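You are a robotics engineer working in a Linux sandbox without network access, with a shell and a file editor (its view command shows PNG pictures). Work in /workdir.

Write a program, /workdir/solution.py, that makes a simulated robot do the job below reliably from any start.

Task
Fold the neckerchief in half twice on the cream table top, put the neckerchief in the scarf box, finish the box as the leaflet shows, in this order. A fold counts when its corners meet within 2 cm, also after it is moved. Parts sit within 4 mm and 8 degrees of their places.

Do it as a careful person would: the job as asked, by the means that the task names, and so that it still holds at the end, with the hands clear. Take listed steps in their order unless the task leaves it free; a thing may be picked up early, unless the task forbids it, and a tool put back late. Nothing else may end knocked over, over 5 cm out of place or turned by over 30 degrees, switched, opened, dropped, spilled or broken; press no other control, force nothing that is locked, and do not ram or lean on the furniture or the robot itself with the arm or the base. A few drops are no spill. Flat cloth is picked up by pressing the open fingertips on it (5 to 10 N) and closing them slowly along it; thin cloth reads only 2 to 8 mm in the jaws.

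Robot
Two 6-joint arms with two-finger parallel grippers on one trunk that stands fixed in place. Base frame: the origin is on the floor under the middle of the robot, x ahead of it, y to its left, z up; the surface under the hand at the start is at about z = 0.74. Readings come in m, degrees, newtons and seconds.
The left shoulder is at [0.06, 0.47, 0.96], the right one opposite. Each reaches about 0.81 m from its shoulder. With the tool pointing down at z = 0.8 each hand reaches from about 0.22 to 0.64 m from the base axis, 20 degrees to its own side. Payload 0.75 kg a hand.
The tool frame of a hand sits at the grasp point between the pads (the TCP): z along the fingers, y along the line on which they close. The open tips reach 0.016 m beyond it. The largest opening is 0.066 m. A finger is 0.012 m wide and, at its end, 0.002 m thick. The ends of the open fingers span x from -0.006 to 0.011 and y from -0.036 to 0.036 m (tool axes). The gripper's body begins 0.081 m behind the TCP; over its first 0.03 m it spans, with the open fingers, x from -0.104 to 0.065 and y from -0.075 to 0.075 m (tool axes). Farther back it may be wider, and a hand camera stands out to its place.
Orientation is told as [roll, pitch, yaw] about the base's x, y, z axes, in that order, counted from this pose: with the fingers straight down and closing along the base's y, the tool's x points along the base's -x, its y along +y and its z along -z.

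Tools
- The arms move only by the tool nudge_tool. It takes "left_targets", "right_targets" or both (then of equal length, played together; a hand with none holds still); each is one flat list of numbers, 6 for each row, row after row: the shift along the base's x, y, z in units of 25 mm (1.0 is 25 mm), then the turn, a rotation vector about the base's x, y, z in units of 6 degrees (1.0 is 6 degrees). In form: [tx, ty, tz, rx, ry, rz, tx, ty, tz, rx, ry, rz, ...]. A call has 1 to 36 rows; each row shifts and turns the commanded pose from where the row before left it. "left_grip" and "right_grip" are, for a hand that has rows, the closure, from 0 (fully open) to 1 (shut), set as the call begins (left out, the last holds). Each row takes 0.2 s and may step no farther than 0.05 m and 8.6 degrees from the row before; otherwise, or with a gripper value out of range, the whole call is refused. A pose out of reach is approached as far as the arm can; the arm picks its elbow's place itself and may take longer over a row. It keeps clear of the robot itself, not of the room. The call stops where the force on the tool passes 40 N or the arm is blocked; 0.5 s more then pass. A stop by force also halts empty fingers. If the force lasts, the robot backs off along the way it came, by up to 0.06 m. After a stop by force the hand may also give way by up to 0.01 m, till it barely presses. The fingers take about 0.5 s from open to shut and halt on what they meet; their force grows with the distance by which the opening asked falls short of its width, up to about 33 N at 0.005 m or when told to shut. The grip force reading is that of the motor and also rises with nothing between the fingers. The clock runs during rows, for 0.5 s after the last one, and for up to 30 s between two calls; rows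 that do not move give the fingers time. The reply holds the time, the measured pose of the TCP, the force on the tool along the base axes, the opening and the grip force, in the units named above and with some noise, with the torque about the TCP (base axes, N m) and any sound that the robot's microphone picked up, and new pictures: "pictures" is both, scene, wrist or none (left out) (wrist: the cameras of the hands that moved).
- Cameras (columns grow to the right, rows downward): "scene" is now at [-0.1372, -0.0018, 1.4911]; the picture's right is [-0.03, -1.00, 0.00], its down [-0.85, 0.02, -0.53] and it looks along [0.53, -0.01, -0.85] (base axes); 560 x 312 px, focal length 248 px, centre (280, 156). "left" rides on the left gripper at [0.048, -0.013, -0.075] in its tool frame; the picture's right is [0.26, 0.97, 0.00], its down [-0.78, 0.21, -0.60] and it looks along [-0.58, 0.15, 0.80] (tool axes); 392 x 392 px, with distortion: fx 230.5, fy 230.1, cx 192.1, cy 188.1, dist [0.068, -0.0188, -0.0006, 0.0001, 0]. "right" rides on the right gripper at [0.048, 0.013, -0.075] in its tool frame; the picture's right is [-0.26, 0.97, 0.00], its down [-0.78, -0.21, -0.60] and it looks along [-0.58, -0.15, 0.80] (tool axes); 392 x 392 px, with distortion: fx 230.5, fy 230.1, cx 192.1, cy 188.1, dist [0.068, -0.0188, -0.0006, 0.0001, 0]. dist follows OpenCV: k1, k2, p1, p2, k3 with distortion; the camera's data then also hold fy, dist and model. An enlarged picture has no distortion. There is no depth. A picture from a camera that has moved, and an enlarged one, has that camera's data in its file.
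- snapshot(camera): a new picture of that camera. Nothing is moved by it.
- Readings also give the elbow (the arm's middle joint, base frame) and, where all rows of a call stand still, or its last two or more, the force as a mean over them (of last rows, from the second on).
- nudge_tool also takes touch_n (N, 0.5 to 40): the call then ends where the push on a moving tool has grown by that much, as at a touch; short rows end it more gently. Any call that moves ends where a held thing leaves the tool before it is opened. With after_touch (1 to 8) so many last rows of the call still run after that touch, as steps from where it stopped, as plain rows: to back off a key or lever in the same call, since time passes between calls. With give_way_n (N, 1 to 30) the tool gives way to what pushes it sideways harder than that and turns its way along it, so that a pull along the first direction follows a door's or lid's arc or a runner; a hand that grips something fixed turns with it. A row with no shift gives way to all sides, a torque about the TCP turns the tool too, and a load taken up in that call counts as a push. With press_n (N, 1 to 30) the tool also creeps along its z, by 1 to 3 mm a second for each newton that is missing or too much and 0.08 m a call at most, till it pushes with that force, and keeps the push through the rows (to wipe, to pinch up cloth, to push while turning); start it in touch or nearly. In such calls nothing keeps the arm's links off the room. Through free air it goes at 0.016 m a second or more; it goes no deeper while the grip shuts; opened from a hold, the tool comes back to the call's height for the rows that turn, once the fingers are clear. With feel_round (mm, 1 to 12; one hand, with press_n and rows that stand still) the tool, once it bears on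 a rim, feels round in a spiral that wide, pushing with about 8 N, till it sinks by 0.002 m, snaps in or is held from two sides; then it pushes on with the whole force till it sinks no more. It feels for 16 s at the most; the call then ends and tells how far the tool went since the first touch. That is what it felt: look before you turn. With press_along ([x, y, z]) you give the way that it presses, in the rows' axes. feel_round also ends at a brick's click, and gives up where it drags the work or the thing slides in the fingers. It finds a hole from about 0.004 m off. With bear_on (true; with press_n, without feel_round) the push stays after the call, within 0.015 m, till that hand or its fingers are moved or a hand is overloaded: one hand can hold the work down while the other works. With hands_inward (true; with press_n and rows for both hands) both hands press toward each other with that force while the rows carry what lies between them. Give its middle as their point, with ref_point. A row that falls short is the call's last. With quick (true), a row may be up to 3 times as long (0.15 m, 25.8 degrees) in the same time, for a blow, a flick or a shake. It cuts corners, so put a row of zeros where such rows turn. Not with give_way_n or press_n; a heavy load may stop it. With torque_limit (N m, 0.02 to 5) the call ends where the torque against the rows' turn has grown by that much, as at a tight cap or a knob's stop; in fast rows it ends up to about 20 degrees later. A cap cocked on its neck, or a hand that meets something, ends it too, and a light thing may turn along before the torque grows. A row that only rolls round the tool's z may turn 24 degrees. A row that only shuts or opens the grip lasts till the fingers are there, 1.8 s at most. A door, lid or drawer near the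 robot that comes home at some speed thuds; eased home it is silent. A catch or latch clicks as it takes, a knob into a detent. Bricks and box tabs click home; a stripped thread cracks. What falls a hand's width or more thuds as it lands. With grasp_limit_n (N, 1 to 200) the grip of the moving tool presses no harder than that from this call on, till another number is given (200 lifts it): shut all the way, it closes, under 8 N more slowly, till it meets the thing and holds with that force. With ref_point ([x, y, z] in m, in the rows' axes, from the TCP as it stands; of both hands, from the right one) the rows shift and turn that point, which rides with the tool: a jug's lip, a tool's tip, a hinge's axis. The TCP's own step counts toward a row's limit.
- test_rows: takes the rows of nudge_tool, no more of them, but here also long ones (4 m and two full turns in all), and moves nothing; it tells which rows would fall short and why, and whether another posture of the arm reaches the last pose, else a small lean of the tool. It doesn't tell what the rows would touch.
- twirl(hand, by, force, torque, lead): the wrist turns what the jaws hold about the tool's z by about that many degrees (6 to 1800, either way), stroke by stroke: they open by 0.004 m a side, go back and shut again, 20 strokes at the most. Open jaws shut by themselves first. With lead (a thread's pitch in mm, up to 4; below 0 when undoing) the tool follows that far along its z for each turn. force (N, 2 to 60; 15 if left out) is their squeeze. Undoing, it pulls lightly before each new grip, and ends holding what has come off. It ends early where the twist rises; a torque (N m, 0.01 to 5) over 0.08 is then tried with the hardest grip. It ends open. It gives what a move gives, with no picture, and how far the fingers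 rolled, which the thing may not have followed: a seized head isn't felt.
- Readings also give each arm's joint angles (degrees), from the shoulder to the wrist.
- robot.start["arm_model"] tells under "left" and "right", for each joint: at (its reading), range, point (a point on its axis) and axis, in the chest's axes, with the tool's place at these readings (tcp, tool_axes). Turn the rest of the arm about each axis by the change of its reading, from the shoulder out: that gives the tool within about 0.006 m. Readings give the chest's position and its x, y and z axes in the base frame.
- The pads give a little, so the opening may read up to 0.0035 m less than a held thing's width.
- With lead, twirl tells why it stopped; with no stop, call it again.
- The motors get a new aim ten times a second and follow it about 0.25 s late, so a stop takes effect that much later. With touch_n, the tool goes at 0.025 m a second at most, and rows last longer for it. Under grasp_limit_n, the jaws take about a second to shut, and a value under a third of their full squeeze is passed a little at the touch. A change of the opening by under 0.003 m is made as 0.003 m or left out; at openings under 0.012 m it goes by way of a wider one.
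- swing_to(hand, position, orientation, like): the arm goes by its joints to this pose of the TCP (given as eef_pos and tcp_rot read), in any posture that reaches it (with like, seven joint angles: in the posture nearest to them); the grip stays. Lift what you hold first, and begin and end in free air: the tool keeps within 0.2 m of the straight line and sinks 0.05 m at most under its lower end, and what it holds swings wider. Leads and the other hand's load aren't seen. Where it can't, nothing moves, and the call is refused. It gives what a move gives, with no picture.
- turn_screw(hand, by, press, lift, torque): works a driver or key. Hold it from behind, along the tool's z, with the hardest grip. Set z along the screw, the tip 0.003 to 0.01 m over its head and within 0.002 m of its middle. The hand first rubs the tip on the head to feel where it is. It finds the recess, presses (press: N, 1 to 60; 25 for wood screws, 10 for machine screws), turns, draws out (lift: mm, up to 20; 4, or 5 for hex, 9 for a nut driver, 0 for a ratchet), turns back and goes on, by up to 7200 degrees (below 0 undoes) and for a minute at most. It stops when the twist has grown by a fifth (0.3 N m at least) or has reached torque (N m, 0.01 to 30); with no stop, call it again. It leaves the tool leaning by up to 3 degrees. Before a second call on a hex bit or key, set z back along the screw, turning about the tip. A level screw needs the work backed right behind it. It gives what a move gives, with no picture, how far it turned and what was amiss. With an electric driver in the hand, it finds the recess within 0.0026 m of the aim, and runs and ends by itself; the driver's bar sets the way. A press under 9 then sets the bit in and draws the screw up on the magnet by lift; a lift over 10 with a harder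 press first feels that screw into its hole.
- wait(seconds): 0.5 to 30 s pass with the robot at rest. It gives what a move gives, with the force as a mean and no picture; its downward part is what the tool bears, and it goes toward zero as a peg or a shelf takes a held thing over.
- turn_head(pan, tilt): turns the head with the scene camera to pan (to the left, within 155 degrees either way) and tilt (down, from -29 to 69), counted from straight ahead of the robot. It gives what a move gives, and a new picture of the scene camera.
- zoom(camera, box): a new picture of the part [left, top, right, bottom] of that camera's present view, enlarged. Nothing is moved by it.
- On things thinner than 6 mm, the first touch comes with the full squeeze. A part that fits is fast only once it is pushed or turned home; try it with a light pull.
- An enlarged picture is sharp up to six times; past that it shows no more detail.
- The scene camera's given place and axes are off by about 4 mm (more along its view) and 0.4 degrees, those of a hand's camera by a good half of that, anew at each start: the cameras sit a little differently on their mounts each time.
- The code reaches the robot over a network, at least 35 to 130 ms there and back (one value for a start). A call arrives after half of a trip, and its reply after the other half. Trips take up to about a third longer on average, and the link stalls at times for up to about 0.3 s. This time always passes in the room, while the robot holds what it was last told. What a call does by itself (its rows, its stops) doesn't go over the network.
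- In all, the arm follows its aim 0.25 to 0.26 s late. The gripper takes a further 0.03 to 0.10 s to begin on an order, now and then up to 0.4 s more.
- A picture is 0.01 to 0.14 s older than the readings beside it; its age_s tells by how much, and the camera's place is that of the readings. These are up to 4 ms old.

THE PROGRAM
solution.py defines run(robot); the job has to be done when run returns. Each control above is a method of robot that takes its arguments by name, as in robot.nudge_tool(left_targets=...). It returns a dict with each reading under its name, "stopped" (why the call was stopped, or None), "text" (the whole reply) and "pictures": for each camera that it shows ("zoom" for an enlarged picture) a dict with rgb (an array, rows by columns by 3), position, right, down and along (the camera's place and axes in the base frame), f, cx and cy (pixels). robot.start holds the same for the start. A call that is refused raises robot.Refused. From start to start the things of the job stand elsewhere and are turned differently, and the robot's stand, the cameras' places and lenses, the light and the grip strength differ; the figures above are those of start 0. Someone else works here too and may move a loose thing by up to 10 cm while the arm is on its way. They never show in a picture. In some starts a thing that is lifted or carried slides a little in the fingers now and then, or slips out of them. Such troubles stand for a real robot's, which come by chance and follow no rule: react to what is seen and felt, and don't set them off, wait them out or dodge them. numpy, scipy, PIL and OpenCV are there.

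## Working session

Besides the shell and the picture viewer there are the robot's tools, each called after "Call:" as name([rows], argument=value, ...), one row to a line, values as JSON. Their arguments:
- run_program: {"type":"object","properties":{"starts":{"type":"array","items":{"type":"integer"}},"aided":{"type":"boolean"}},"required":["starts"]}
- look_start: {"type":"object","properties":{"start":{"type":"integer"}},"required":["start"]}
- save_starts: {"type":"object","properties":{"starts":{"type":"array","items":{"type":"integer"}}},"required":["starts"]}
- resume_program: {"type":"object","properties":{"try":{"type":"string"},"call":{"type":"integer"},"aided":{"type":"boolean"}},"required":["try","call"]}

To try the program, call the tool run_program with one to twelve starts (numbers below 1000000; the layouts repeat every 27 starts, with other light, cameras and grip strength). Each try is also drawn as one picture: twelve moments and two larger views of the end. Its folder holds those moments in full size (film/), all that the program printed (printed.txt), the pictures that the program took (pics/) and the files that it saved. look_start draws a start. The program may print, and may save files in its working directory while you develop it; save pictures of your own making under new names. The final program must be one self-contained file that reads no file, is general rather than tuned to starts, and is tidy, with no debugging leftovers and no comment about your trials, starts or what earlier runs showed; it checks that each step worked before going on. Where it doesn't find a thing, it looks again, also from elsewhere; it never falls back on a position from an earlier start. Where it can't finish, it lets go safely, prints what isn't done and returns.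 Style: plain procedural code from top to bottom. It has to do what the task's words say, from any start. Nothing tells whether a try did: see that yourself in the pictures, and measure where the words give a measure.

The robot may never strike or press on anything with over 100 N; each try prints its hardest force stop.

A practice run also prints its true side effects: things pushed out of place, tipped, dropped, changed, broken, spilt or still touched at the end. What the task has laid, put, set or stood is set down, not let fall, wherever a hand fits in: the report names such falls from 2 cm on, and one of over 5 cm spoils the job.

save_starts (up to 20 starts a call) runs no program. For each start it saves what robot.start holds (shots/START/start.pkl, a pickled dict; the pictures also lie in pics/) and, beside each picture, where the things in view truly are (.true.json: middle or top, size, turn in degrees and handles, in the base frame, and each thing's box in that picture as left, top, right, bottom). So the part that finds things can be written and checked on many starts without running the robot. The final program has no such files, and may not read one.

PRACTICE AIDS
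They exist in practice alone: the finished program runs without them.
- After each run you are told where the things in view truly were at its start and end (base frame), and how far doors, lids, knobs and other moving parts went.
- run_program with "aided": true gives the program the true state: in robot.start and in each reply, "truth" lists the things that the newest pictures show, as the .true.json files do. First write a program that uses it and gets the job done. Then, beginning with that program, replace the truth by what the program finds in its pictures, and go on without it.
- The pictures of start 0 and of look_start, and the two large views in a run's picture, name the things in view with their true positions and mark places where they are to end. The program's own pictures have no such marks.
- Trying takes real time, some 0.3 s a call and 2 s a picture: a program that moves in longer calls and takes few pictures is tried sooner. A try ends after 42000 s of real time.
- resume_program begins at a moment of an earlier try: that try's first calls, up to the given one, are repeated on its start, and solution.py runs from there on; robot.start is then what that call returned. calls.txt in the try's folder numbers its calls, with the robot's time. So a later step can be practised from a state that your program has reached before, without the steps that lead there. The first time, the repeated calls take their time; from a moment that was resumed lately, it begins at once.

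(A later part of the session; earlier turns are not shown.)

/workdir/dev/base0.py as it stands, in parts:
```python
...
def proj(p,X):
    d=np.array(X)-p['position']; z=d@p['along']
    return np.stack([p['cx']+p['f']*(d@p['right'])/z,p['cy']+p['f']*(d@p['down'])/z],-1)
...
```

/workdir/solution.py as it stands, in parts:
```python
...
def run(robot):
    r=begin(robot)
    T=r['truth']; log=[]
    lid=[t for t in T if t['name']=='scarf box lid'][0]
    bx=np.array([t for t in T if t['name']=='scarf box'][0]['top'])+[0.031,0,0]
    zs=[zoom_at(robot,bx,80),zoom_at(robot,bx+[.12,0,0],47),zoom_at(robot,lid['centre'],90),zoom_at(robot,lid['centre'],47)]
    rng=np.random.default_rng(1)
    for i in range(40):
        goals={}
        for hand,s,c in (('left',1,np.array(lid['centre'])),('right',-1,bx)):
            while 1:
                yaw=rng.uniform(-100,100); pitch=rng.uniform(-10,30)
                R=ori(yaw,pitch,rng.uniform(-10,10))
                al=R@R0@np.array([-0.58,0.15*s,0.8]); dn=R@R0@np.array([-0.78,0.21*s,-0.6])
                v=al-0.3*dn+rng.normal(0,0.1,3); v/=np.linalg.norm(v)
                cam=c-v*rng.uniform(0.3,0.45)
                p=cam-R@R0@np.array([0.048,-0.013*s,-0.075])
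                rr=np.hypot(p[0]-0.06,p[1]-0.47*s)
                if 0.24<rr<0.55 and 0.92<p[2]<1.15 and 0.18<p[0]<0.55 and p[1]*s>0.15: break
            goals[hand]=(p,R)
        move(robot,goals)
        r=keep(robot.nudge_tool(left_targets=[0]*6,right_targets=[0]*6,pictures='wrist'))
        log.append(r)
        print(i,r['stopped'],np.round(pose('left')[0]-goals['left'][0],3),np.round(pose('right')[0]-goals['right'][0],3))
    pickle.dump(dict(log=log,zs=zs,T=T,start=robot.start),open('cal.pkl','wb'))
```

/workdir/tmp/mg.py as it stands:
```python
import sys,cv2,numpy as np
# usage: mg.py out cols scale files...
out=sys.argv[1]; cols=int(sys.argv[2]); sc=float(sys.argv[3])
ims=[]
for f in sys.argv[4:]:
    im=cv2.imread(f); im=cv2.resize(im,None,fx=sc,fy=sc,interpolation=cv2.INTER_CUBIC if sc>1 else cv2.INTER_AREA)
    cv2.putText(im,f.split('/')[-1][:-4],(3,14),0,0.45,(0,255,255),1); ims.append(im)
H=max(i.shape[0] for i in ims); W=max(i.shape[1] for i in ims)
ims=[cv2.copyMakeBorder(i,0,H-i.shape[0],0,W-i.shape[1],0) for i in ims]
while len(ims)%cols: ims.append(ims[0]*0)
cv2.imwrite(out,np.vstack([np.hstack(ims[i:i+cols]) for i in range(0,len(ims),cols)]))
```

Call:
run_program(starts=[1,55], aided=true)

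```text
start 1: the program ran to its end; ended at 162 s after 87 calls; force stops 0; side effects: none; picture: runs/008_start1/film.png
truly, at the start (base frame, m): neckerchief middle [0.411, -0.02, 0.761], its own corners [[0.378, 0.086, 0.741], [0.364, -0.036, 0.741], [0.48, -0.151, 0.741], [0.441, 0.03, 0.741]], 25% lying open; cream table top top [0.56, 0.0, 0.74], turned -90.0 degrees; scarf box top [0.359, -0.385, 0.744], turned -90.0 degrees; scarf box lid middle [0.38, 0.41, 0.766], turned -95.0 degrees; scent bottle middle [0.721, 0.333, 0.756], turned -116.0 degrees; cedar block middle [0.661, 0.289, 0.755], turned 177.0 degrees; ring case middle [0.594, 0.123, 0.755], turned 52.0 degrees; guest soap middle [0.64, -0.383, 0.754], turned 91.0 degrees; lip balm middle [0.58, -0.354, 0.754], turned -31.0 degrees
truly, at the end (base frame, m): neckerchief middle [0.411, -0.02, 0.761], its own corners [[0.378, 0.086, 0.741], [0.364, -0.036, 0.741], [0.48, -0.151, 0.741], [0.441, 0.03, 0.741]], 25% lying open; cream table top top [0.56, 0.0, 0.74], turned -90.0 degrees; scarf box top [0.359, -0.385, 0.744], turned -90.0 degrees; scarf box lid middle [0.38, 0.41, 0.766], turned -95.0 degrees; scent bottle middle [0.721, 0.333, 0.756], turned -116.0 degrees; cedar block middle [0.661, 0.289, 0.755], turned 177.0 degrees; ring case middle [0.594, 0.123, 0.755], turned 52.0 degrees; guest soap middle [0.64, -0.383, 0.754], turned 91.0 degrees; lip balm middle [0.58, -0.354, 0.754], turned -31.0 degrees; scarf box middle [0.39, -0.385, 0.76], turned -90.0 degrees
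0 None [-0.039  0.05  -0.007] [-0.014 -0.034 -0.001]
1 None [ 0.003 -0.003 -0.   ] [0.001 0.001 0.003]
2 None [-0.003  0.003  0.003] [ 0.001  0.002 -0.007]
3 None [-0.002 -0.001 -0.002] [-0.003 -0.003  0.005]
4 None [-0.     0.    -0.003] [ 0.003  0.    -0.001]
5 None [0.004 0.002 0.003] [-0.001  0.004 -0.003]
6 None [-0.003  0.003 -0.002] [ 0.003  0.    -0.003]
7 None [-0.001 -0.005  0.   ] [-0.002  0.001  0.009]
8 None [ 0.005  0.001 -0.002] [-0.002 -0.004 -0.004]
9 None [-0.003 -0.001  0.001] [ 0.001  0.001 -0.001]
10 None [-0.     0.003  0.004] [0.003 0.004 0.001]
11 None [-0.001  0.001 -0.005] [-0.002 -0.004  0.   ]
12 None [ 0.002 -0.001  0.002] [-0.     0.003 -0.002]
13 None [ 0.002 -0.002 -0.004] [ 0.002 -0.001 -0.001]
14 None [-0.002  0.003  0.006] [ 0.    -0.001  0.   ]
15 None [ 0.003 -0.001 -0.003] [-0.     0.001  0.002]
16 None [-0.006 -0.005 -0.001] [-0.    -0.001 -0.   ]
17 None [0.004 0.004 0.002] [-0.004  0.    -0.001]
18 None [-0.003 -0.002 -0.003] [0.004 0.    0.001]
19 None [0.005 0.    0.   ] [-0.003 -0.002  0.001]
20 None [-0.001 -0.002 -0.001] [ 0.001  0.002 -0.   ]
21 None [0.001 0.002 0.001] [ 0.001 -0.002 -0.001]
22 None [-0.003 -0.001  0.003] [-0.004  0.001 -0.001]
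23 None [-0.002  0.001 -0.003] [ 0.006 -0.001 -0.007]
24 None [0.004 0.003 0.003] [0.    0.002 0.004]
25 None [-0.004  0.001 -0.002] [-0.    -0.     0.003]
26 None [ 0.002  0.001 -0.   ] [0.    0.    0.001]
27 None [ 0.004 -0.005 -0.002] [-0.004 -0.     0.004]
28 None [ 0.002  0.003 -0.003] [-0.001 -0.003 -0.005]
29 None [-0.001 -0.001  0.007] [0.002 0.003 0.002]
30 None [-0.006  0.002 -0.002] [-0.002  0.001 -0.003]
31 None [ 0.003 -0.001 -0.001] [ 0.004 -0.002  0.   ]
32 None [ 0.    -0.005  0.001] [-0.003 -0.001  0.001]
33 None [0.001 0.003 0.   ] [-0.002 -0.001 -0.002]
34 None [-0.005 -0.003 -0.   ] [0.004 0.002 0.001]
35 None [ 0.003  0.004 -0.003] [-0.001  0.001  0.002]
36 None [ 0.004 -0.003  0.002] [-0.002 -0.005 -0.004]
37 None [-0.051  0.066  0.013] [0.096 0.165 0.021]
38 None [ 0.    -0.003  0.001] [-0.002 -0.003  0.005]
39 None [-0.001  0.003 -0.003] [-0.002  0.    -0.002]

start 55: the program ran to its end; ended at 155 s after 87 calls; force stops 0; side effects: none; picture: runs/008_start55/film.png
truly, at the start (base frame, m): neckerchief middle [0.411, -0.02, 0.761], its own corners [[0.378, 0.086, 0.741], [0.364, -0.036, 0.741], [0.48, -0.151, 0.741], [0.441, 0.03, 0.741]], 25% lying open; cream table top top [0.56, 0.0, 0.74], turned -90.0 degrees; scarf box top [0.359, -0.385, 0.744], turned -90.0 degrees; scarf box lid middle [0.38, 0.41, 0.766], turned -95.0 degrees; scent bottle middle [0.721, 0.333, 0.756], turned -116.0 degrees; cedar block middle [0.661, 0.289, 0.755], turned 177.0 degrees; ring case middle [0.594, 0.123, 0.755], turned 52.0 degrees; guest soap middle [0.64, -0.383, 0.754], turned 91.0 degrees; lip balm middle [0.58, -0.354, 0.754], turned -31.0 degrees; scarf box middle [0.39, -0.385, 0.76], turned -90.0 degrees
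truly, at the end (base frame, m): neckerchief middle [0.411, -0.02, 0.761], its own corners [[0.378, 0.086, 0.741], [0.364, -0.036, 0.741], [0.48, -0.151, 0.741], [0.441, 0.03, 0.741]], 25% lying open; cream table top top [0.56, 0.0, 0.74], turned -90.0 degrees; scarf box top [0.359, -0.385, 0.744], turned -90.0 degrees; scarf box lid middle [0.38, 0.41, 0.766], turned -95.0 degrees; scent bottle middle [0.721, 0.333, 0.756], turned -116.0 degrees; cedar block middle [0.661, 0.289, 0.755], turned 177.0 degrees; ring case middle [0.594, 0.123, 0.755], turned 52.0 degrees; guest soap middle [0.64, -0.383, 0.754], turned 91.0 degrees; lip balm middle [0.58, -0.354, 0.754], turned -31.0 degrees; scarf box middle [0.39, -0.385, 0.76], turned -90.0 degrees
0 None [-0.034  0.05  -0.009] [-0.013 -0.041 -0.002]
1 None [-0.    -0.003  0.002] [-0.001  0.004  0.006]
2 None [-0.     0.003  0.004] [-0.002  0.003 -0.012]
3 None [-0.001 -0.001 -0.003] [-0.003 -0.005  0.005]
4 None [ 0.     0.001 -0.003] [ 0.006  0.003 -0.   ]
5 None [0.002 0.001 0.003] [-0.003  0.002  0.   ]
6 None [-0.002  0.002 -0.002] [ 0.002  0.001 -0.003]
7 None [-0.    -0.008  0.001] [-0.003 -0.003  0.007]
8 None [0.004 0.003 0.001] [-0.002 -0.004 -0.004]
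9 None [-0.004  0.001 -0.001] [0.002 0.002 0.002]
10 None [-0.     0.001  0.006] [ 0.003  0.003 -0.001]
11 None [-0.002  0.002 -0.006] [-0.002 -0.003  0.002]
12 None [ 0.002 -0.003  0.001] [-0.002  0.003 -0.004]
13 None [ 0.001 -0.003 -0.   ] [ 0.003 -0.004  0.001]
14 None [-0.     0.003  0.004] [-0.001  0.002  0.   ]
15 None [ 0.001  0.    -0.001] [-0.002  0.     0.002]
16 None [-0.003 -0.005 -0.001] [ 0.001  0.001 -0.001]
17 None [0.005 0.004 0.001] [-0.004 -0.    -0.001]
18 None [-0.004 -0.003 -0.001] [ 0.004  0.    -0.001]
19 None [ 0.005  0.    -0.001] [-0.003 -0.002  0.002]
20 None [-0.002 -0.002 -0.002] [ 0.003  0.002 -0.   ]
21 None [ 0.002  0.003 -0.001] [-0.001 -0.002  0.   ]
22 None [-0.001 -0.002  0.005] [-0.002  0.    -0.003]
23 None [-0.003  0.    -0.003] [ 0.004 -0.001 -0.005]
24 None [0.003 0.003 0.001] [-0.001  0.004  0.003]
25 None [-0.004  0.001 -0.002] [ 0.002 -0.002  0.003]
26 None [0.001 0.001 0.001] [-0.001  0.002  0.002]
27 None [ 0.003 -0.005 -0.004] [-0.001 -0.002  0.005]
28 None [0.002 0.004 0.   ] [-0.001 -0.002 -0.002]
29 None [-0.001 -0.002  0.006] [0.001 0.005 0.003]
30 None [-0.005  0.002 -0.004] [-0.001 -0.001 -0.006]
31 None [ 0.005  0.001 -0.002] [ 0.004 -0.001  0.001]
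32 None [-0.002 -0.006  0.001] [-0.002 -0.002  0.003]
33 None [0.001 0.005 0.003] [-0.001 -0.003 -0.   ]
34 None [-0.004 -0.006 -0.002] [ 0.001  0.003 -0.002]
35 None [0.002 0.006 0.   ] [-0.002  0.001  0.001]
36 None [-0.001 -0.005  0.002] [-0.002 -0.002 -0.002]
37 None [-0.056  0.063  0.012] [0.095 0.168 0.024]
38 None [ 0.003 -0.002  0.002] [-0.003 -0.002  0.003]
39 None [ 0.001  0.003 -0.004] [ 0.002 -0.004  0.001]
```

```bash
cd /workdir; ls runs; d=runs/$(ls runs|tail -1); ls $d; python3 tmp/mg.py tmp/a.png 4 1 $(ls $d/pics/*_right.png | sed -n 2,7p) $(ls $d/pics/*_left.png | sed -n 2,3p)
```

```text
002_start1
004_start1
005_start1
006_start1
007_start1
008_start1
008_start55
cal.pkl
calls.txt
film
film.png
pics
printed.txt
solution.py
```

View /workdir/tmp/a.png

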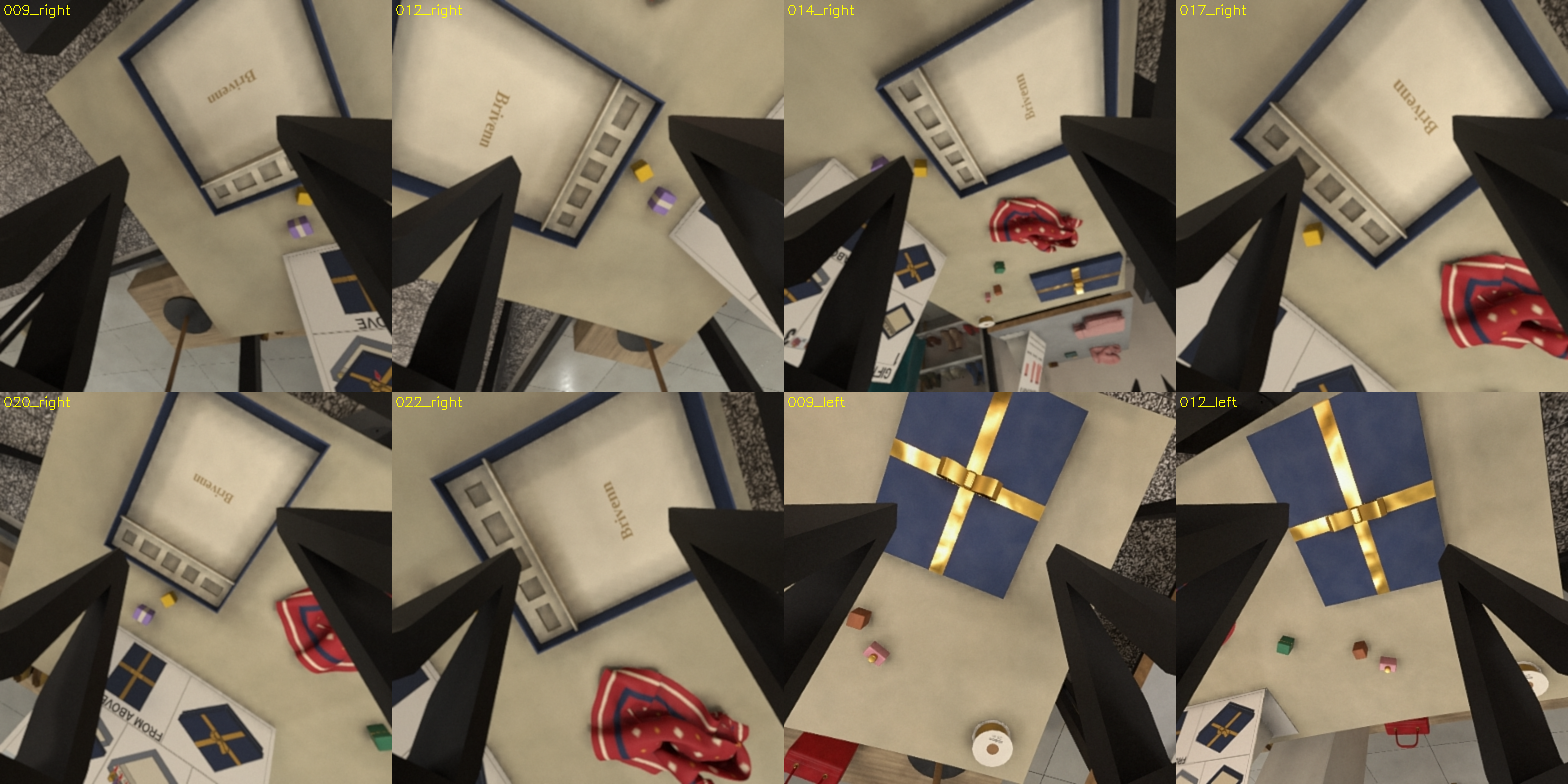

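```bash
cd /workdir; cat > dev/vis.py <<'E'
import numpy as np, cv2, pickle
from scipy.spatial.transform import Rotation as Rot
from scipy.ndimage import map_coordinates
from scipy.optimize import least_squares
from scipy.spatial import ConvexHull
R0=np.diag([-1.,1,-1])
def camR(p):
    M=np.stack([p['right'],p['down'],p['along']],1); u,_,v=np.linalg.svd(M); return u@v
def proj(p,X,R=None,c=None):
    R=camR(p) if R is None else R; c=p['position'] if c is None else c
    d=(np.asarray(X,float)-c)@R; x=d[...,0]/d[...,2]; y=d[...,1]/d[...,2]
    if p.get('dist') is not None:
        k1,k2,p1,p2,k3=p['dist']; r=np.minimum(x*x+y*y,2.5); g=1+k1*r+k2*r*r+k3*r**3
        x,y=x*g+2*p1*x*y+p2*(r+2*x*x),y*g+p1*(r+2*y*y)+2*p2*x*y
    return np.stack([p['cx']+p['f']*x,p['cy']+p.get('fy',p['f'])*y],-1)
def ray(p,uv,R=None):
    R=camR(p) if R is None else R
    uv=np.asarray(uv,float); xd=(uv[...,0]-p['cx'])/p['f']; yd=(uv[...,1]-p['cy'])/p.get('fy',p['f']); x,y=xd,yd
    if p.get('dist') is not None:
        k1,k2,p1,p2,k3=p['dist']
        for _ in range(6):
            r=x*x+y*y; g=1+k1*r+k2*r*r+k3*r**3
            x,y=(xd-2*p1*x*y-p2*(r+2*x*x))/g,(yd-p1*(r+2*y*y)-2*p2*x*y)/g
    return np.stack([x,y,np.ones_like(x)],-1)@R.T
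def onplane(p,uv,z,R=None,c=None):
    c=p['position'] if c is None else c
    d=ray(p,uv,R); return c+d*((z-c[2])/d[...,2])[...,None]
def cuboid(cx,cy,yaw,sx,sy,z0,z1):
    a=np.radians(yaw); M=np.array([[np.cos(a),-np.sin(a)],[np.sin(a),np.cos(a)]])
    q=np.array([[1,1],[-1,1],[-1,-1],[1,-1]])*[sx/2,sy/2]@M.T+[cx,cy]
    return np.vstack([np.c_[q,np.full(4,z0)],np.c_[q,np.full(4,z1)]])
def hull_edges(V,R,c):
    d=(V-c)@R; h=ConvexHull(d[:,:2]/np.maximum(d[:,2:],1e-3)).vertices
    return [(h[i],h[(i+1)%len(h)]) for i in range(len(h))]
def samp(im,uv): return map_coordinates(im,[uv[...,1]-OFF,uv[...,0]-OFF],order=1,mode='nearest')
OFF=0.5
def find_edges(p,V,R,c,rng,n=24):
    rgb=p['rgb'].astype(np.float32); s=cv2.GaussianBlur(rgb,(0,0),0.8)
    blue=(s[...,2]-s[...,0])/(s.sum(2)+30); red=rgb[...,0]*.6+rgb[...,1]*.4
    H,W=red.shape; out=[]
    for a,b in hull_edges(V,R,c):
        t=np.linspace(0.04,0.96,n)[:,None]; X=V[a]*(1-t)+V[b]*t
        if np.linalg.norm(V[a]-V[b])<0.1: continue
        u=proj(p,X,R,c); tg=proj(p,X+(V[b]-V[a])*1e-3,R,c)-u; tg/=np.linalg.norm(tg,axis=1)[:,None]
        nr=np.c_[tg[:,1],-tg[:,0]]
        k=np.arange(-rng-3,rng+3.01,0.5); U=u[:,None]+nr[:,None]*k[None,:,None]
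        B=samp(blue,U); L=samp(red,U); ok=(U[...,0]>1)&(U[...,0]<W-1)&(U[...,1]>1)&(U[...,1]<H-1)
        for i in range(n):
            g=(L[i,7:-5]-L[i,5:-7]); v=(B[i,:-12]>0.02)&(B[i,12:]<-0.02)&(L[i,12:]>70)&ok[i,:-12]&ok[i,12:]
            g=g*v
            if g.max()<12: continue
            j=np.argmax(g)+6; lo=L[i,j-5]; hi=L[i,j+5]
            e=k[j+5]-np.trapezoid(np.clip((L[i,j-5:j+6]-lo)/(hi-lo),-.3,1.3),dx=0.5)
            out.append((a,b,t[i,0],*(u[i]+nr[i]*e),*nr[i]))
    return np.array(out)
def edge_res(p,V,E,R,c):
    X=V[E[:,0].astype(int)]*(1-E[:,2:3])+V[E[:,1].astype(int)]*E[:,2:3]
    return ((proj(p,X,R,c)-E[:,3:5])*E[:,5:7]).sum(1)
def fit_cam(p,V):
    Rr=camR(p); cr=p['position']; x=np.zeros(6)
    f=lambda x:(Rot.from_rotvec(x[:3]).as_matrix()@Rr,cr+x[3:])
    for rng in (35,25,15,8,4,3,3):
        E=find_edges(p,V,*f(x),rng)
        if len(E)<10: return None
        x=least_squares(lambda x:np.r_[edge_res(p,V,E,*f(x)),x[3:]/0.02*rng/10,x[:3]*.1],x,loss='soft_l1',f_scale=rng/10).x
    s=least_squares(lambda x:np.r_[edge_res(p,V,E,*f(x)),x[3:]*2],x,loss='soft_l1',f_scale=.3)
    return s.x,E,np.sqrt(np.mean(s.fun**2)),np.sqrt(np.diag(np.linalg.inv(s.jac.T@s.jac)))*.3
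E
cat > tmp/c1.py <<'E'
import sys; sys.path.insert(0,'dev')
from vis import *
np.set_printoptions(precision=1,suppress=True,linewidth=200)
D=pickle.load(open(sys.argv[1]+'/cal.pkl','rb'))
Vb=cuboid(0.39,-0.385,-90,.25,.31,.74,.78)
ims=[]
for r in D['log'][:24]:
    p=r['pictures']['right']; o=fit_cam(p,Vb)
    if o is None: continue
    x,E,rms,sd=o
    Rt=Rot.from_euler('xyz',r['right_tcp_rot'],degrees=True).as_matrix()@R0
    dR=Rot.from_rotvec(x[:3]).as_matrix()
    tcp=p['position']+x[3:]+dR@(np.array(r['right_eef_pos'])-p['position'])-r['right_eef_pos']
    print(np.array(r['right_joint angles'])[[0,1,3,4,5,6]],'rotB',np.degrees(x[:3]),'rotT',np.degrees(x[:3]@Rt),'dtcp',tcp*1e3,len(E),round(rms,2),'sd',round(np.degrees(sd[:3]).max(),1),round(sd[3:].max()*1e3,1))
E
python3 tmp/c1.py runs/008_start1; python3 tmp/c1.py runs/008_start55 | head -12
```

```text
[ 18.9   4.7  83.2  -1.8 107.1  33.4] rotB [-0.   1.  -2.2] rotT [-0.1  1.4  2. ] dtcp [-2.3  0.4  5.6] 59 0.11 sd 0.4 3.0
[14.4  8.  93.5 13.  75.3 56.3] rotB [ 0.8  1.8 -2. ] rotT [0.3 1.5 2.3] dtcp [-0.3  0.1  5. ] 49 0.21 sd 0.3 1.7
[-13.8   4.2  88.    8.1  92.1 -96.8] rotB [ 0.9  1.5 -2. ] rotT [-1.3 -0.8  2.2] dtcp [ 0.2 -1.9  4.1] 54 0.23 sd 0.2 1.7
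[ 16.1  14.2  90.3 -10.1  91.2 -47.1] rotB [ 0.2  0.8 -2.7] rotT [-1.6 -0.   2.3] dtcp [-1.7 -1.4  4.2] 60 0.11 sd 0.1 0.8
[ 28.5  19.2  60.3 -12.7 121.8 -21.3] rotB [ 0.1  0.6 -2.3] rotT [-1.3  0.5  1.9] dtcp [-3.7 -2.4  5.7] 37 0.08 sd 13.9 118.6
[ 22.9  16.9  85.5 -15.1  96.4 -58.1] rotB [ 0.3  0.6 -2.7] rotT [-1.7 -0.6  2.2] dtcp [-1.4 -2.7  4.5] 62 0.15 sd 0.1 0.9
[ 14.9  15.7  72.3   2.9 105.8  79.1] rotB [-0.2  1.2 -2. ] rotT [0.9 0.8 2. ] dtcp [-1.4  1.6  5.2] 53 0.12 sd 0.3 2.2
[ 8.3 15.3 86.   3.9 90.6 39.4] rotB [ 0.1  1.4 -2.3] rotT [0.2 1.4 2.2] dtcp [-0.   1.1  4.2] 51 0.34 sd 0.2 1.0
[16.7 15.4 82.5 12.3 92.3 26.2] rotB [ 0.2  1.7 -1.9] rotT [-0.4  1.5  2.1] dtcp [-1.   0.   5.6] 45 0.15 sd 0.4 2.8
[ 20.3  22.9  67.4  -7.  111.1 -35.2] rotB [-0.1  0.9 -2.4] rotT [-1.5  0.3  2. ] dtcp [-2.1 -1.3  5.5] 52 0.14 sd 0.3 1.7
[ 19.7  -4.2  90.9 -12.2  98.5 -36.6] rotB [ 0.6  1.  -2.6] rotT [-1.7  0.4  2.3] dtcp [-1.9 -1.9  4.6] 60 0.11 sd 0.2 1.7
[ 23.4   4.2  78.4 -12.6 105.6 -72.7] rotB [ 0.6  0.9 -2.5] rotT [-1.4 -0.8  2.1] dtcp [-2.3 -3.2  5.1] 63 0.11 sd 0.3 2.5
[ -8.8  41.4  41.2  13.6 123.3  50.8] rotB [-3.2  2.6  1.2] rotT [ 4.  -1.1  0.9] dtcp [-2.2 22.4 -6.2] 12 0.05 sd 19.8 149.9
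[ 27.2  10.7  96.8 -10.7  89.4 -42.5] rotB [ 0.1  0.8 -2.8] rotT [-1.7  0.   2.3] dtcp [-1.4 -1.3  4.4] 55 0.09 sd 0.2 1.0
[ 27.5   4.8 101.8  -9.2  85.9  -7.1] rotB [ 0.2  0.8 -2.7] rotT [-1.3  0.8  2.4] dtcp [-2.7 -0.7  4.6] 50 0.21 sd 0.2 1.3
[  2.6  21.3  58.8  16.9 124.4  21.6] rotB [-0.3  1.8 -1.4] rotT [-0.1  1.5  1.7] dtcp [-0.2 -1.1  6.7] 57 0.08 sd 0.3 2.5
[ 40.6  -5.  110.6  -6.5  69.7  84.2] rotB [ 0.3  1.5 -2.7] rotT [1.1 1.1 2.7] dtcp [-0.3  0.9  3.6] 75 0.11 sd 0.2 1.0
[ 16.   28.1  73.2   7.6 103.9  23.3] rotB [-0.6  1.5 -2. ] rotT [-0.2  1.5  2.1] dtcp [-0.   1.1  4.8] 57 0.11 sd 0.2 1.0
[ -7.8 -13.1 111.1   8.   74.6   6.1] rotB [ 1.6  1.5 -1.8] rotT [-0.9  1.6  2.2] dtcp [2.3 0.  1.9] 34 0.37 sd 0.8 5.7
[ 30.3   7.   85.6  -7.4 104.   -5.3] rotB [ 0.1  1.  -2.5] rotT [-1.4  1.   2.1] dtcp [-1.8 -1.5  5.6] 52 0.12 sd 0.2 1.5
[ 18.3   6.8 100.1  -0.9  83.2   5.9] rotB [ 0.4  1.  -2.4] rotT [-1.   1.   2.3] dtcp [-2.6 -0.6  4.3] 49 0.23 sd 0.2 1.1
[ 28.1 -12.6 126.2 -11.5  61.9  16.9] rotB [ 0.7  0.9 -2.8] rotT [-0.6  1.1  2.8] dtcp [-3.1 -1.1  2.9] 47 0.12 sd 0.1 1.2
[ 17.3  20.4  81.6  -3.9 100.2   1.3] rotB [ 0.   0.9 -2.3] rotT [-1.1  1.   2. ] dtcp [-1.8 -0.9  5.3] 49 0.23 sd 0.2 1.3
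[ 17.8   8.6  74.2   2.9 107.3  14.2] rotB [-3.7  1.4 -2.2] rotT [3.1 1.6 2.8] dtcp [ 1.6 22.4 -1.2] 37 0.15 sd 2.4 17.7
[ 17.8   4.4  83.9  -2.  106.7  32.8] rotB [ 0.   1.3 -2.5] rotT [-0.1  1.7  2.3] dtcp [-1.8 -4.9  4.3] 62 0.12 sd 0.4 2.7
[15.2  7.4 93.7 12.5 75.1 56.9] rotB [ 0.8  2.  -2.1] rotT [0.5 1.6 2.5] dtcp [-2.5 -2.9  2.7] 52 0.17 sd 0.3 1.5
[-13.6   3.8  89.5   8.1  91.  -96.4] rotB [ 0.8  1.2 -2.4] rotT [-0.9 -0.8  2.5] dtcp [ 3.4 -0.3  2.6] 71 0.1 sd 0.2 1.5
[ 15.9  14.1  90.4 -10.3  91.3 -47.4] rotB [ 0.   0.5 -2.8] rotT [-1.3 -0.   2.6] dtcp [ 1.4 -2.3  1.4] 58 0.15 sd 0.2 0.9
[ 28.7  20.4  58.5 -12.9 122.6 -21. ] rotB [-0.1  0.7 -2.5] rotT [-1.4  0.8  2.1] dtcp [ 0.8 -5.   3.8] 66 0.11 sd 0.2 1.9
[ 22.8  16.2  86.  -15.3  96.4 -58.5] rotB [-0.   0.3 -2.9] rotT [-1.4 -0.3  2.5] dtcp [ 1.7 -2.   1.7] 63 0.09 sd 0.1 0.9
[ 15.1  15.3  72.6   2.9 105.8  78.7] rotB [-0.3  1.6 -2.3] rotT [1.3 0.9 2.3] dtcp [-4.  -0.1  4.1] 56 0.11 sd 0.2 1.5
[ 7.6 15.2 86.6  4.1 90.3 39. ] rotB [-0.1  1.5 -2.5] rotT [0.3 1.4 2.5] dtcp [-2.2 -2.6  2.5] 49 0.22 sd 0.2 0.9
[16.9 15.4 82.6 11.9 92.  26.1] rotB [ 0.   1.5 -2.1] rotT [-0.3  1.3  2.3] dtcp [-2.5 -3.9  3.4] 50 0.14 sd 0.4 2.4
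[ 20.4  23.4  66.   -6.8 112.3 -34.8] rotB [-0.2  0.7 -2.5] rotT [-1.3  0.3  2.2] dtcp [ 0.9 -3.2  3. ] 59 0.11 sd 0.2 1.2
[ 19.5  -4.2  91.3 -12.2  98.1 -36.6] rotB [ 0.5  0.9 -2.8] rotT [-1.5  0.4  2.5] dtcp [ 1.9 -3.8  3.1] 71 0.18 sd 0.2 1.5
[ 23.6   4.2  78.2 -12.7 105.7 -73.2] rotB [ 0.7  0.9 -2.6] rotT [-1.5 -0.9  2.3] dtcp [ 3.1 -3.   2.9] 69 0.1 sd 0.2 2.0
```

```bash
cd /workdir; cat > dev/arm.py <<'E'
from vis import *
J=[0,1,3,4,5,6]
def fk(m,q):
    """axes, points (chest frame), tcp, R"""
    R=np.eye(3); t=np.zeros(3); A=[];P=[]
    for j in J:
        a=np.array(m['axis'][j]); a=a/np.linalg.norm(a); p=np.array(m['point'][j])
        A.append(R@a); P.append(R@p+t)
        Q=Rot.from_rotvec(a*np.radians(q[j]-m['at'][j])).as_matrix()
        t=t+R@(p-Q@p); R=R@Q
    return np.array(A),np.array(P)+[0,0,.96],R@m['tcp']+t+[0,0,.96],R@np.array(m['tool_axes']).T
def grav(A,P,tcp):
    pts=[(P[1]+P[2])/2,(P[2]+P[3])/2,(P[3]+P[4])/2,P[5],(P[5]*2+tcp)/3]; ms=[.8,.32,.41,.11,.75]; first=[1,2,3,4,5]
    return np.array([sum(A[j]@np.cross(x-P[j],[0,0,-9.81*m]) for x,m,f in zip(pts,ms,first) if f>=j) for j in range(6)])
E
cat > tmp/c2.py <<'E'
import sys; sys.path.insert(0,'dev')
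from arm import *
np.set_printoptions(precision=2,suppress=True,linewidth=200)
run=sys.argv[1]; hand=sys.argv[2]
D=pickle.load(open(run+'/cal.pkl','rb')); m=D['start']['arm_model'][hand]
t=[t for t in D['T'] if t['name']=='scarf box lid'][0]
bx=np.array([t for t in D['T'] if t['name']=='scarf box'][0]['top'])
def model(y):
    if hand=='right': return cuboid(bx[0]+.031+y[0],bx[1]+y[1],-90,.25+y[3],.31+y[4],.74,.78+y[5])
    return cuboid(t['centre'][0]+y[0],t['centre'][1]+y[1],t['yaw']+y[2]*100,.258+y[3],.318+y[4],.74,.762+y[5]*10)
obs=[];prev=None
for r in D['log']:
    p=r['pictures'][hand]; o=fit_cam(p,model(np.zeros(6)))
    q=np.array(r[hand+'_joint angles']); d=np.sign(q-prev)[J] if prev is not None else np.zeros(6); prev=q
    if o is None or o[2]>.5 or len(o[1])<35: continue
    A,P,tcp,Rt=fk(m,q)
    Rr=Rot.from_euler('xyz',r[hand+'_tcp_rot'],degrees=True).as_matrix()@R0
    obs.append(dict(p=p,E=o[1],A=A,P=P,tau=grav(A,P,tcp),d=d,Rt=Rr,tcp=np.array(r[hand+'_eef_pos']),fke=tcp-r[hand+'_eef_pos'],q=q[J]))
print(len(obs),'fk err',np.abs([o['fke'] for o in obs]).max(0)*1e3,'tau range',np.ptp([o['tau'] for o in obs],axis=0))
def campose(o,x):
    dq=x[:6]+x[12:18]*o['tau']+x[18:24]*o['d']+x[30:36]*np.radians(o['q']-qm)
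    w=dq@o['A']+o['Rt']@x[6:9]; c=o['p']['position']
    v=(np.cross(o['A'],c-o['P'])*dq[:,None]).sum(0)+o['Rt']@x[9:12]
    return Rot.from_rotvec(w).as_matrix()@camR(o['p']),c+v
qm=np.mean([o['q'] for o in obs],0)
def solve(name,fl,bl,gain):
    sg=np.r_[[.05]*6,[.01]*3,[.01]*3,[fl]*6,[bl]*6,[.001]*6,[gain]*6]
    def res(z):
        x=z*sg; V=model(x[24:30])
        return np.r_[np.concatenate([edge_res(o['p'],V,o['E'],*campose(o,x)) for o in obs]),z*.3]
    s=least_squares(res,np.zeros(36),loss='soft_l1',f_scale=.5); x=s.x*sg
    print(name,'rms',round(np.sqrt(np.mean(s.fun**2)),3),'med',round(np.median(abs(s.fun)),3))
    print('  off',np.degrees(x[:6]),'mount',np.degrees(x[6:9]),x[9:12]*1e3,'obj',x[24:30]*1e3)
    print('  flex deg/Nm',np.degrees(x[12:18]),'backl',np.degrees(x[18:24]),'gain%',x[30:36]*100)
solve('off',1e-9,1e-9,1e-9); solve('flex',.02,1e-9,1e-9); solve('back',1e-9,.02,1e-9); solve('both',.02,.02,1e-9); solve('all',.02,.02,.02)
E
for a in "1 right" "55 right" "1 left" "55 left"; do set -- $a; echo == $a; python3 tmp/c2.py runs/008_start$1 $2; done
```

```text
== 1 right
36 fk err [0.51 0.41 0.65] tau range [0.   4.48 0.67 0.68 0.61 0.  ]
off rms 0.3 med 0.165
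  off [-0.19  0.34 -1.06  0.76  1.73  4.28] mount [-0.01  0.14 -2.17] [-0.29 -1.15  0.3 ] obj [ 0.25  1.24 -0.   -2.05 -2.41  1.14]
  flex deg/Nm [-0. -0. -0.  0. -0. -0.] backl [-0.  0. -0. -0.  0.  0.] gain% [ 0.  0.  0. -0. -0. -0.]
flex rms 0.246 med 0.135
  off [-0.2   0.53 -1.71  0.79  1.61  3.01] mount [-0.02  0.08 -0.92] [-0.07 -0.28  2.87] obj [-0.55  1.14  0.   -2.27 -2.69 -2.01]
  flex deg/Nm [-0.   -0.02  0.2   0.42 -0.08 -0.  ] backl [-0. -0. -0.  0.  0.  0.] gain% [-0. -0. -0.  0. -0. -0.]
back rms 0.282 med 0.15
  off [-0.19  0.4  -1.05  0.76  1.67  5.11] mount [-0.03  0.11 -3.01] [ 0.26 -1.91  0.2 ] obj [ 0.4   1.22 -0.   -1.78 -2.05  0.51]
  flex deg/Nm [ 0. -0. -0. -0.  0.  0.] backl [ 0.01 -0.03  0.02  0.    0.04  0.01] gain% [-0. -0.  0. -0. -0.  0.]
both rms 0.241 med 0.133
  off [-0.2   0.51 -1.59  0.79  1.6   3.33] mount [-0.03  0.08 -1.25] [ 0.03 -0.62  2.8 ] obj [-0.44  1.15 -0.   -2.13 -2.49 -2.16]
  flex deg/Nm [ 0.   -0.01  0.17  0.42 -0.03  0.  ] backl [ 0.01 -0.01  0.01  0.01  0.02  0.02] gain% [ 0.  0. -0. -0.  0. -0.]
all rms 0.234 med 0.126
  off [-0.21  0.06 -1.1   0.76  1.6   2.86] mount [-0.04  0.1  -0.8 ] [-0.48 -0.41  3.91] obj [-1.45  0.69  0.   -3.32 -3.99 -1.44]
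  flex deg/Nm [ 0.    0.03  0.1  -0.28 -0.    0.  ] backl [ 0.   -0.01  0.01  0.01  0.02  0.01] gain% [-0.01 -0.62 -0.45 -1.56 -0.49  0.01]
== 55 right
38 fk err [0.46 0.6  0.65] tau range [0.   4.9  0.67 0.72 0.61 0.  ]
off rms 0.279 med 0.155
  off [-0.28  0.4  -1.03  0.82  1.71  1.78] mount [0.25 0.14 0.47] [-1.73 -2.38  2.7 ] obj [-0.02  0.71  0.   -2.11 -2.57  0.45]
  flex deg/Nm [-0.  0.  0.  0. -0. -0.] backl [ 0.  0.  0.  0. -0.  0.] gain% [ 0.  0. -0. -0.  0.  0.]
flex rms 0.235 med 0.143
  off [-0.27  0.38 -1.54  0.85  1.63  0.83] mount [0.25 0.12 1.44] [-1.74 -1.64  5.06] obj [-0.98  0.73  0.   -2.33 -2.82 -2.05]
  flex deg/Nm [ 0.   -0.    0.18  0.42 -0.05 -0.02] backl [ 0. -0.  0. -0.  0.  0.] gain% [ 0.  0. -0.  0. -0.  0.]
back rms 0.261 med 0.151
  off [-0.27  0.42 -1.03  0.82  1.69  1.58] mount [0.24 0.12 0.69] [-1.58 -2.29  2.62] obj [ 0.04  0.8   0.   -1.94 -2.36  0.19]
  flex deg/Nm [-0.  0.  0. -0. -0. -0.] backl [ 0.01 -0.03  0.01  0.    0.03 -0.01] gain% [-0. -0.  0.  0.  0.  0.]
both rms 0.227 med 0.141
  off [-0.26  0.35 -1.38  0.85  1.64  1.02] mount [0.23 0.12 1.26] [-1.7  -1.92  5.05] obj [-0.93  0.78  0.   -2.21 -2.68 -2.13]
  flex deg/Nm [ 0.    0.    0.13  0.43  0.01 -0.02] backl [ 0.01 -0.02  0.01  0.01  0.02  0.  ] gain% [ 0.  0. -0.  0.  0.  0.]
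all rms 0.217 med 0.128
  off [-0.26  0.02 -0.44  0.83  1.62  1.72] mount [0.22 0.12 0.55] [-1.78 -2.6   5.67] obj [-2.22  0.32  0.   -3.41 -4.15 -1.07]
  flex deg/Nm [-0.    0.02 -0.04 -0.15  0.15 -0.02] backl [ 0.   -0.01  0.01  0.01  0.01 -0.  ] gain% [ 0.1  -0.53 -0.62 -1.23 -0.45 -0.01]
== 1 left
40 fk err [0.35 0.53 0.56] tau range [0.   4.86 0.66 0.75 0.67 0.  ]
off rms 0.197 med 0.096
  off [-0.16 -0.01  0.    0.75  1.7   1.04] mount [0.2  0.25 0.86] [-1.51 -0.08 -0.2 ] obj [-5.9   1.15 -0.42  0.13 -0.02  0.11]
  flex deg/Nm [-0. -0. -0. -0. -0.  0.] backl [-0.  0.  0.  0. -0.  0.] gain% [-0. -0. -0.  0. -0.  0.]
flex rms 0.192 med 0.091
  off [-0.17 -0.17 -0.15  0.75  1.73  0.55] mount [0.21 0.26 0.36] [-1.8  -0.41  1.69] obj [-6.56  1.3  -0.29 -0.17 -0.37 -0.02]
  flex deg/Nm [0.   0.01 0.06 0.25 0.13 0.  ] backl [-0.  0. -0.  0. -0.  0.] gain% [ 0. -0. -0.  0. -0. -0.]
back rms 0.195 med 0.096
  off [-0.17 -0.   -0.01  0.75  1.71  1.27] mount [0.2  0.24 1.1 ] [-1.47  0.15 -0.16] obj [-5.79  1.14 -0.43  0.16  0.02  0.11]
  flex deg/Nm [-0. -0.  0.  0. -0.  0.] backl [ 0.   -0.01 -0.    0.01 -0.    0.  ] gain% [ 0. -0.  0. -0. -0. -0.]
both rms 0.189 med 0.092
  off [-0.18 -0.18 -0.18  0.75  1.73  0.77] mount [0.21 0.26 0.59] [-1.7  -0.17  1.61] obj [-6.57  1.33 -0.25 -0.17 -0.37 -0.01]
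  flex deg/Nm [0.   0.02 0.07 0.27 0.1  0.  ] backl [-0.01 -0.01 -0.    0.   -0.01 -0.  ] gain% [ 0. -0. -0. -0.  0.  0.]
all rms 0.187 med 0.09
  off [-0.16 -0.66  0.2   0.76  1.73  0.76] mount [0.22 0.27 0.56] [-1.79 -0.17  1.78] obj [-6.73  1.22 -0.3  -0.03 -0.2  -0.05]
  flex deg/Nm [-0.    0.11 -0.02 -0.41  0.21 -0.  ] backl [-0.01 -0.01 -0.    0.   -0.01 -0.  ] gain% [ 0.09 -0.82  0.05 -1.29  0.07 -0.01]
== 55 left
40 fk err [0.41 0.46 0.52] tau range [0.   4.82 0.65 0.75 0.67 0.  ]
off rms 0.211 med 0.108
  off [-0.16 -0.    0.06  0.73  1.69 -0.9 ] mount [ 0.06  0.06 -0.75] [-3.46  0.1   2.52] obj [-6.83  0.97 -0.07  0.4   0.27  0.12]
  flex deg/Nm [-0. -0. -0. -0.  0. -0.] backl [-0. -0.  0. -0.  0.  0.] gain% [ 0.  0. -0.  0. -0.  0.]
flex rms 0.202 med 0.099
  off [-0.17 -0.09  0.14  0.73  1.76 -0.7 ] mount [ 0.07  0.09 -0.55] [-3.64  0.33  5.05] obj [-7.34  1.13  0.08  0.3   0.18 -0.09]
  flex deg/Nm [ 0.   -0.   -0.01  0.33  0.26  0.03] backl [-0. -0. -0.  0. -0. -0.] gain% [-0.  0.  0. -0. -0. -0.]
back rms 0.208 med 0.107
  off [-0.16 -0.01  0.08  0.73  1.68 -0.82] mount [ 0.07  0.04 -0.65] [-3.37  0.25  2.6 ] obj [-6.83  1.03 -0.1   0.38  0.25  0.11]
  flex deg/Nm [ 0. -0. -0. -0. -0.  0.] backl [ 0.01 -0.01 -0.    0.01  0.    0.  ] gain% [ 0. -0.  0.  0.  0. -0.]
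both rms 0.2 med 0.1
  off [-0.18 -0.15  0.23  0.73  1.75 -0.64] mount [ 0.07  0.08 -0.48] [-3.6   0.48  5.12] obj [-7.47  1.19  0.06  0.2   0.06 -0.09]
  flex deg/Nm [ 0.    0.01 -0.03  0.35  0.28  0.03] backl [ 0.   -0.01 -0.01  0.    0.   -0.01] gain% [ 0. -0. -0. -0.  0. -0.]
all rms 0.198 med 0.098
  off [-0.15 -0.15  0.39  0.73  1.84 -0.53] mount [ 0.09  0.09 -0.39] [-3.7   0.62  5.74] obj [-8.23  1.2  -0.05 -0.15 -0.39 -0.04]
  flex deg/Nm [-0.   -0.02 -0.06  0.45  0.29  0.03] backl [-0.   -0.01 -0.    0.    0.   -0.01] gain% [ 0.18  0.23 -0.17  0.08 -0.25 -0.  ]
```

```bash
cd /workdir; sed -i 's/for i in range(40)/for i in range(16)/' solution.py
```

```text
(no output)
```

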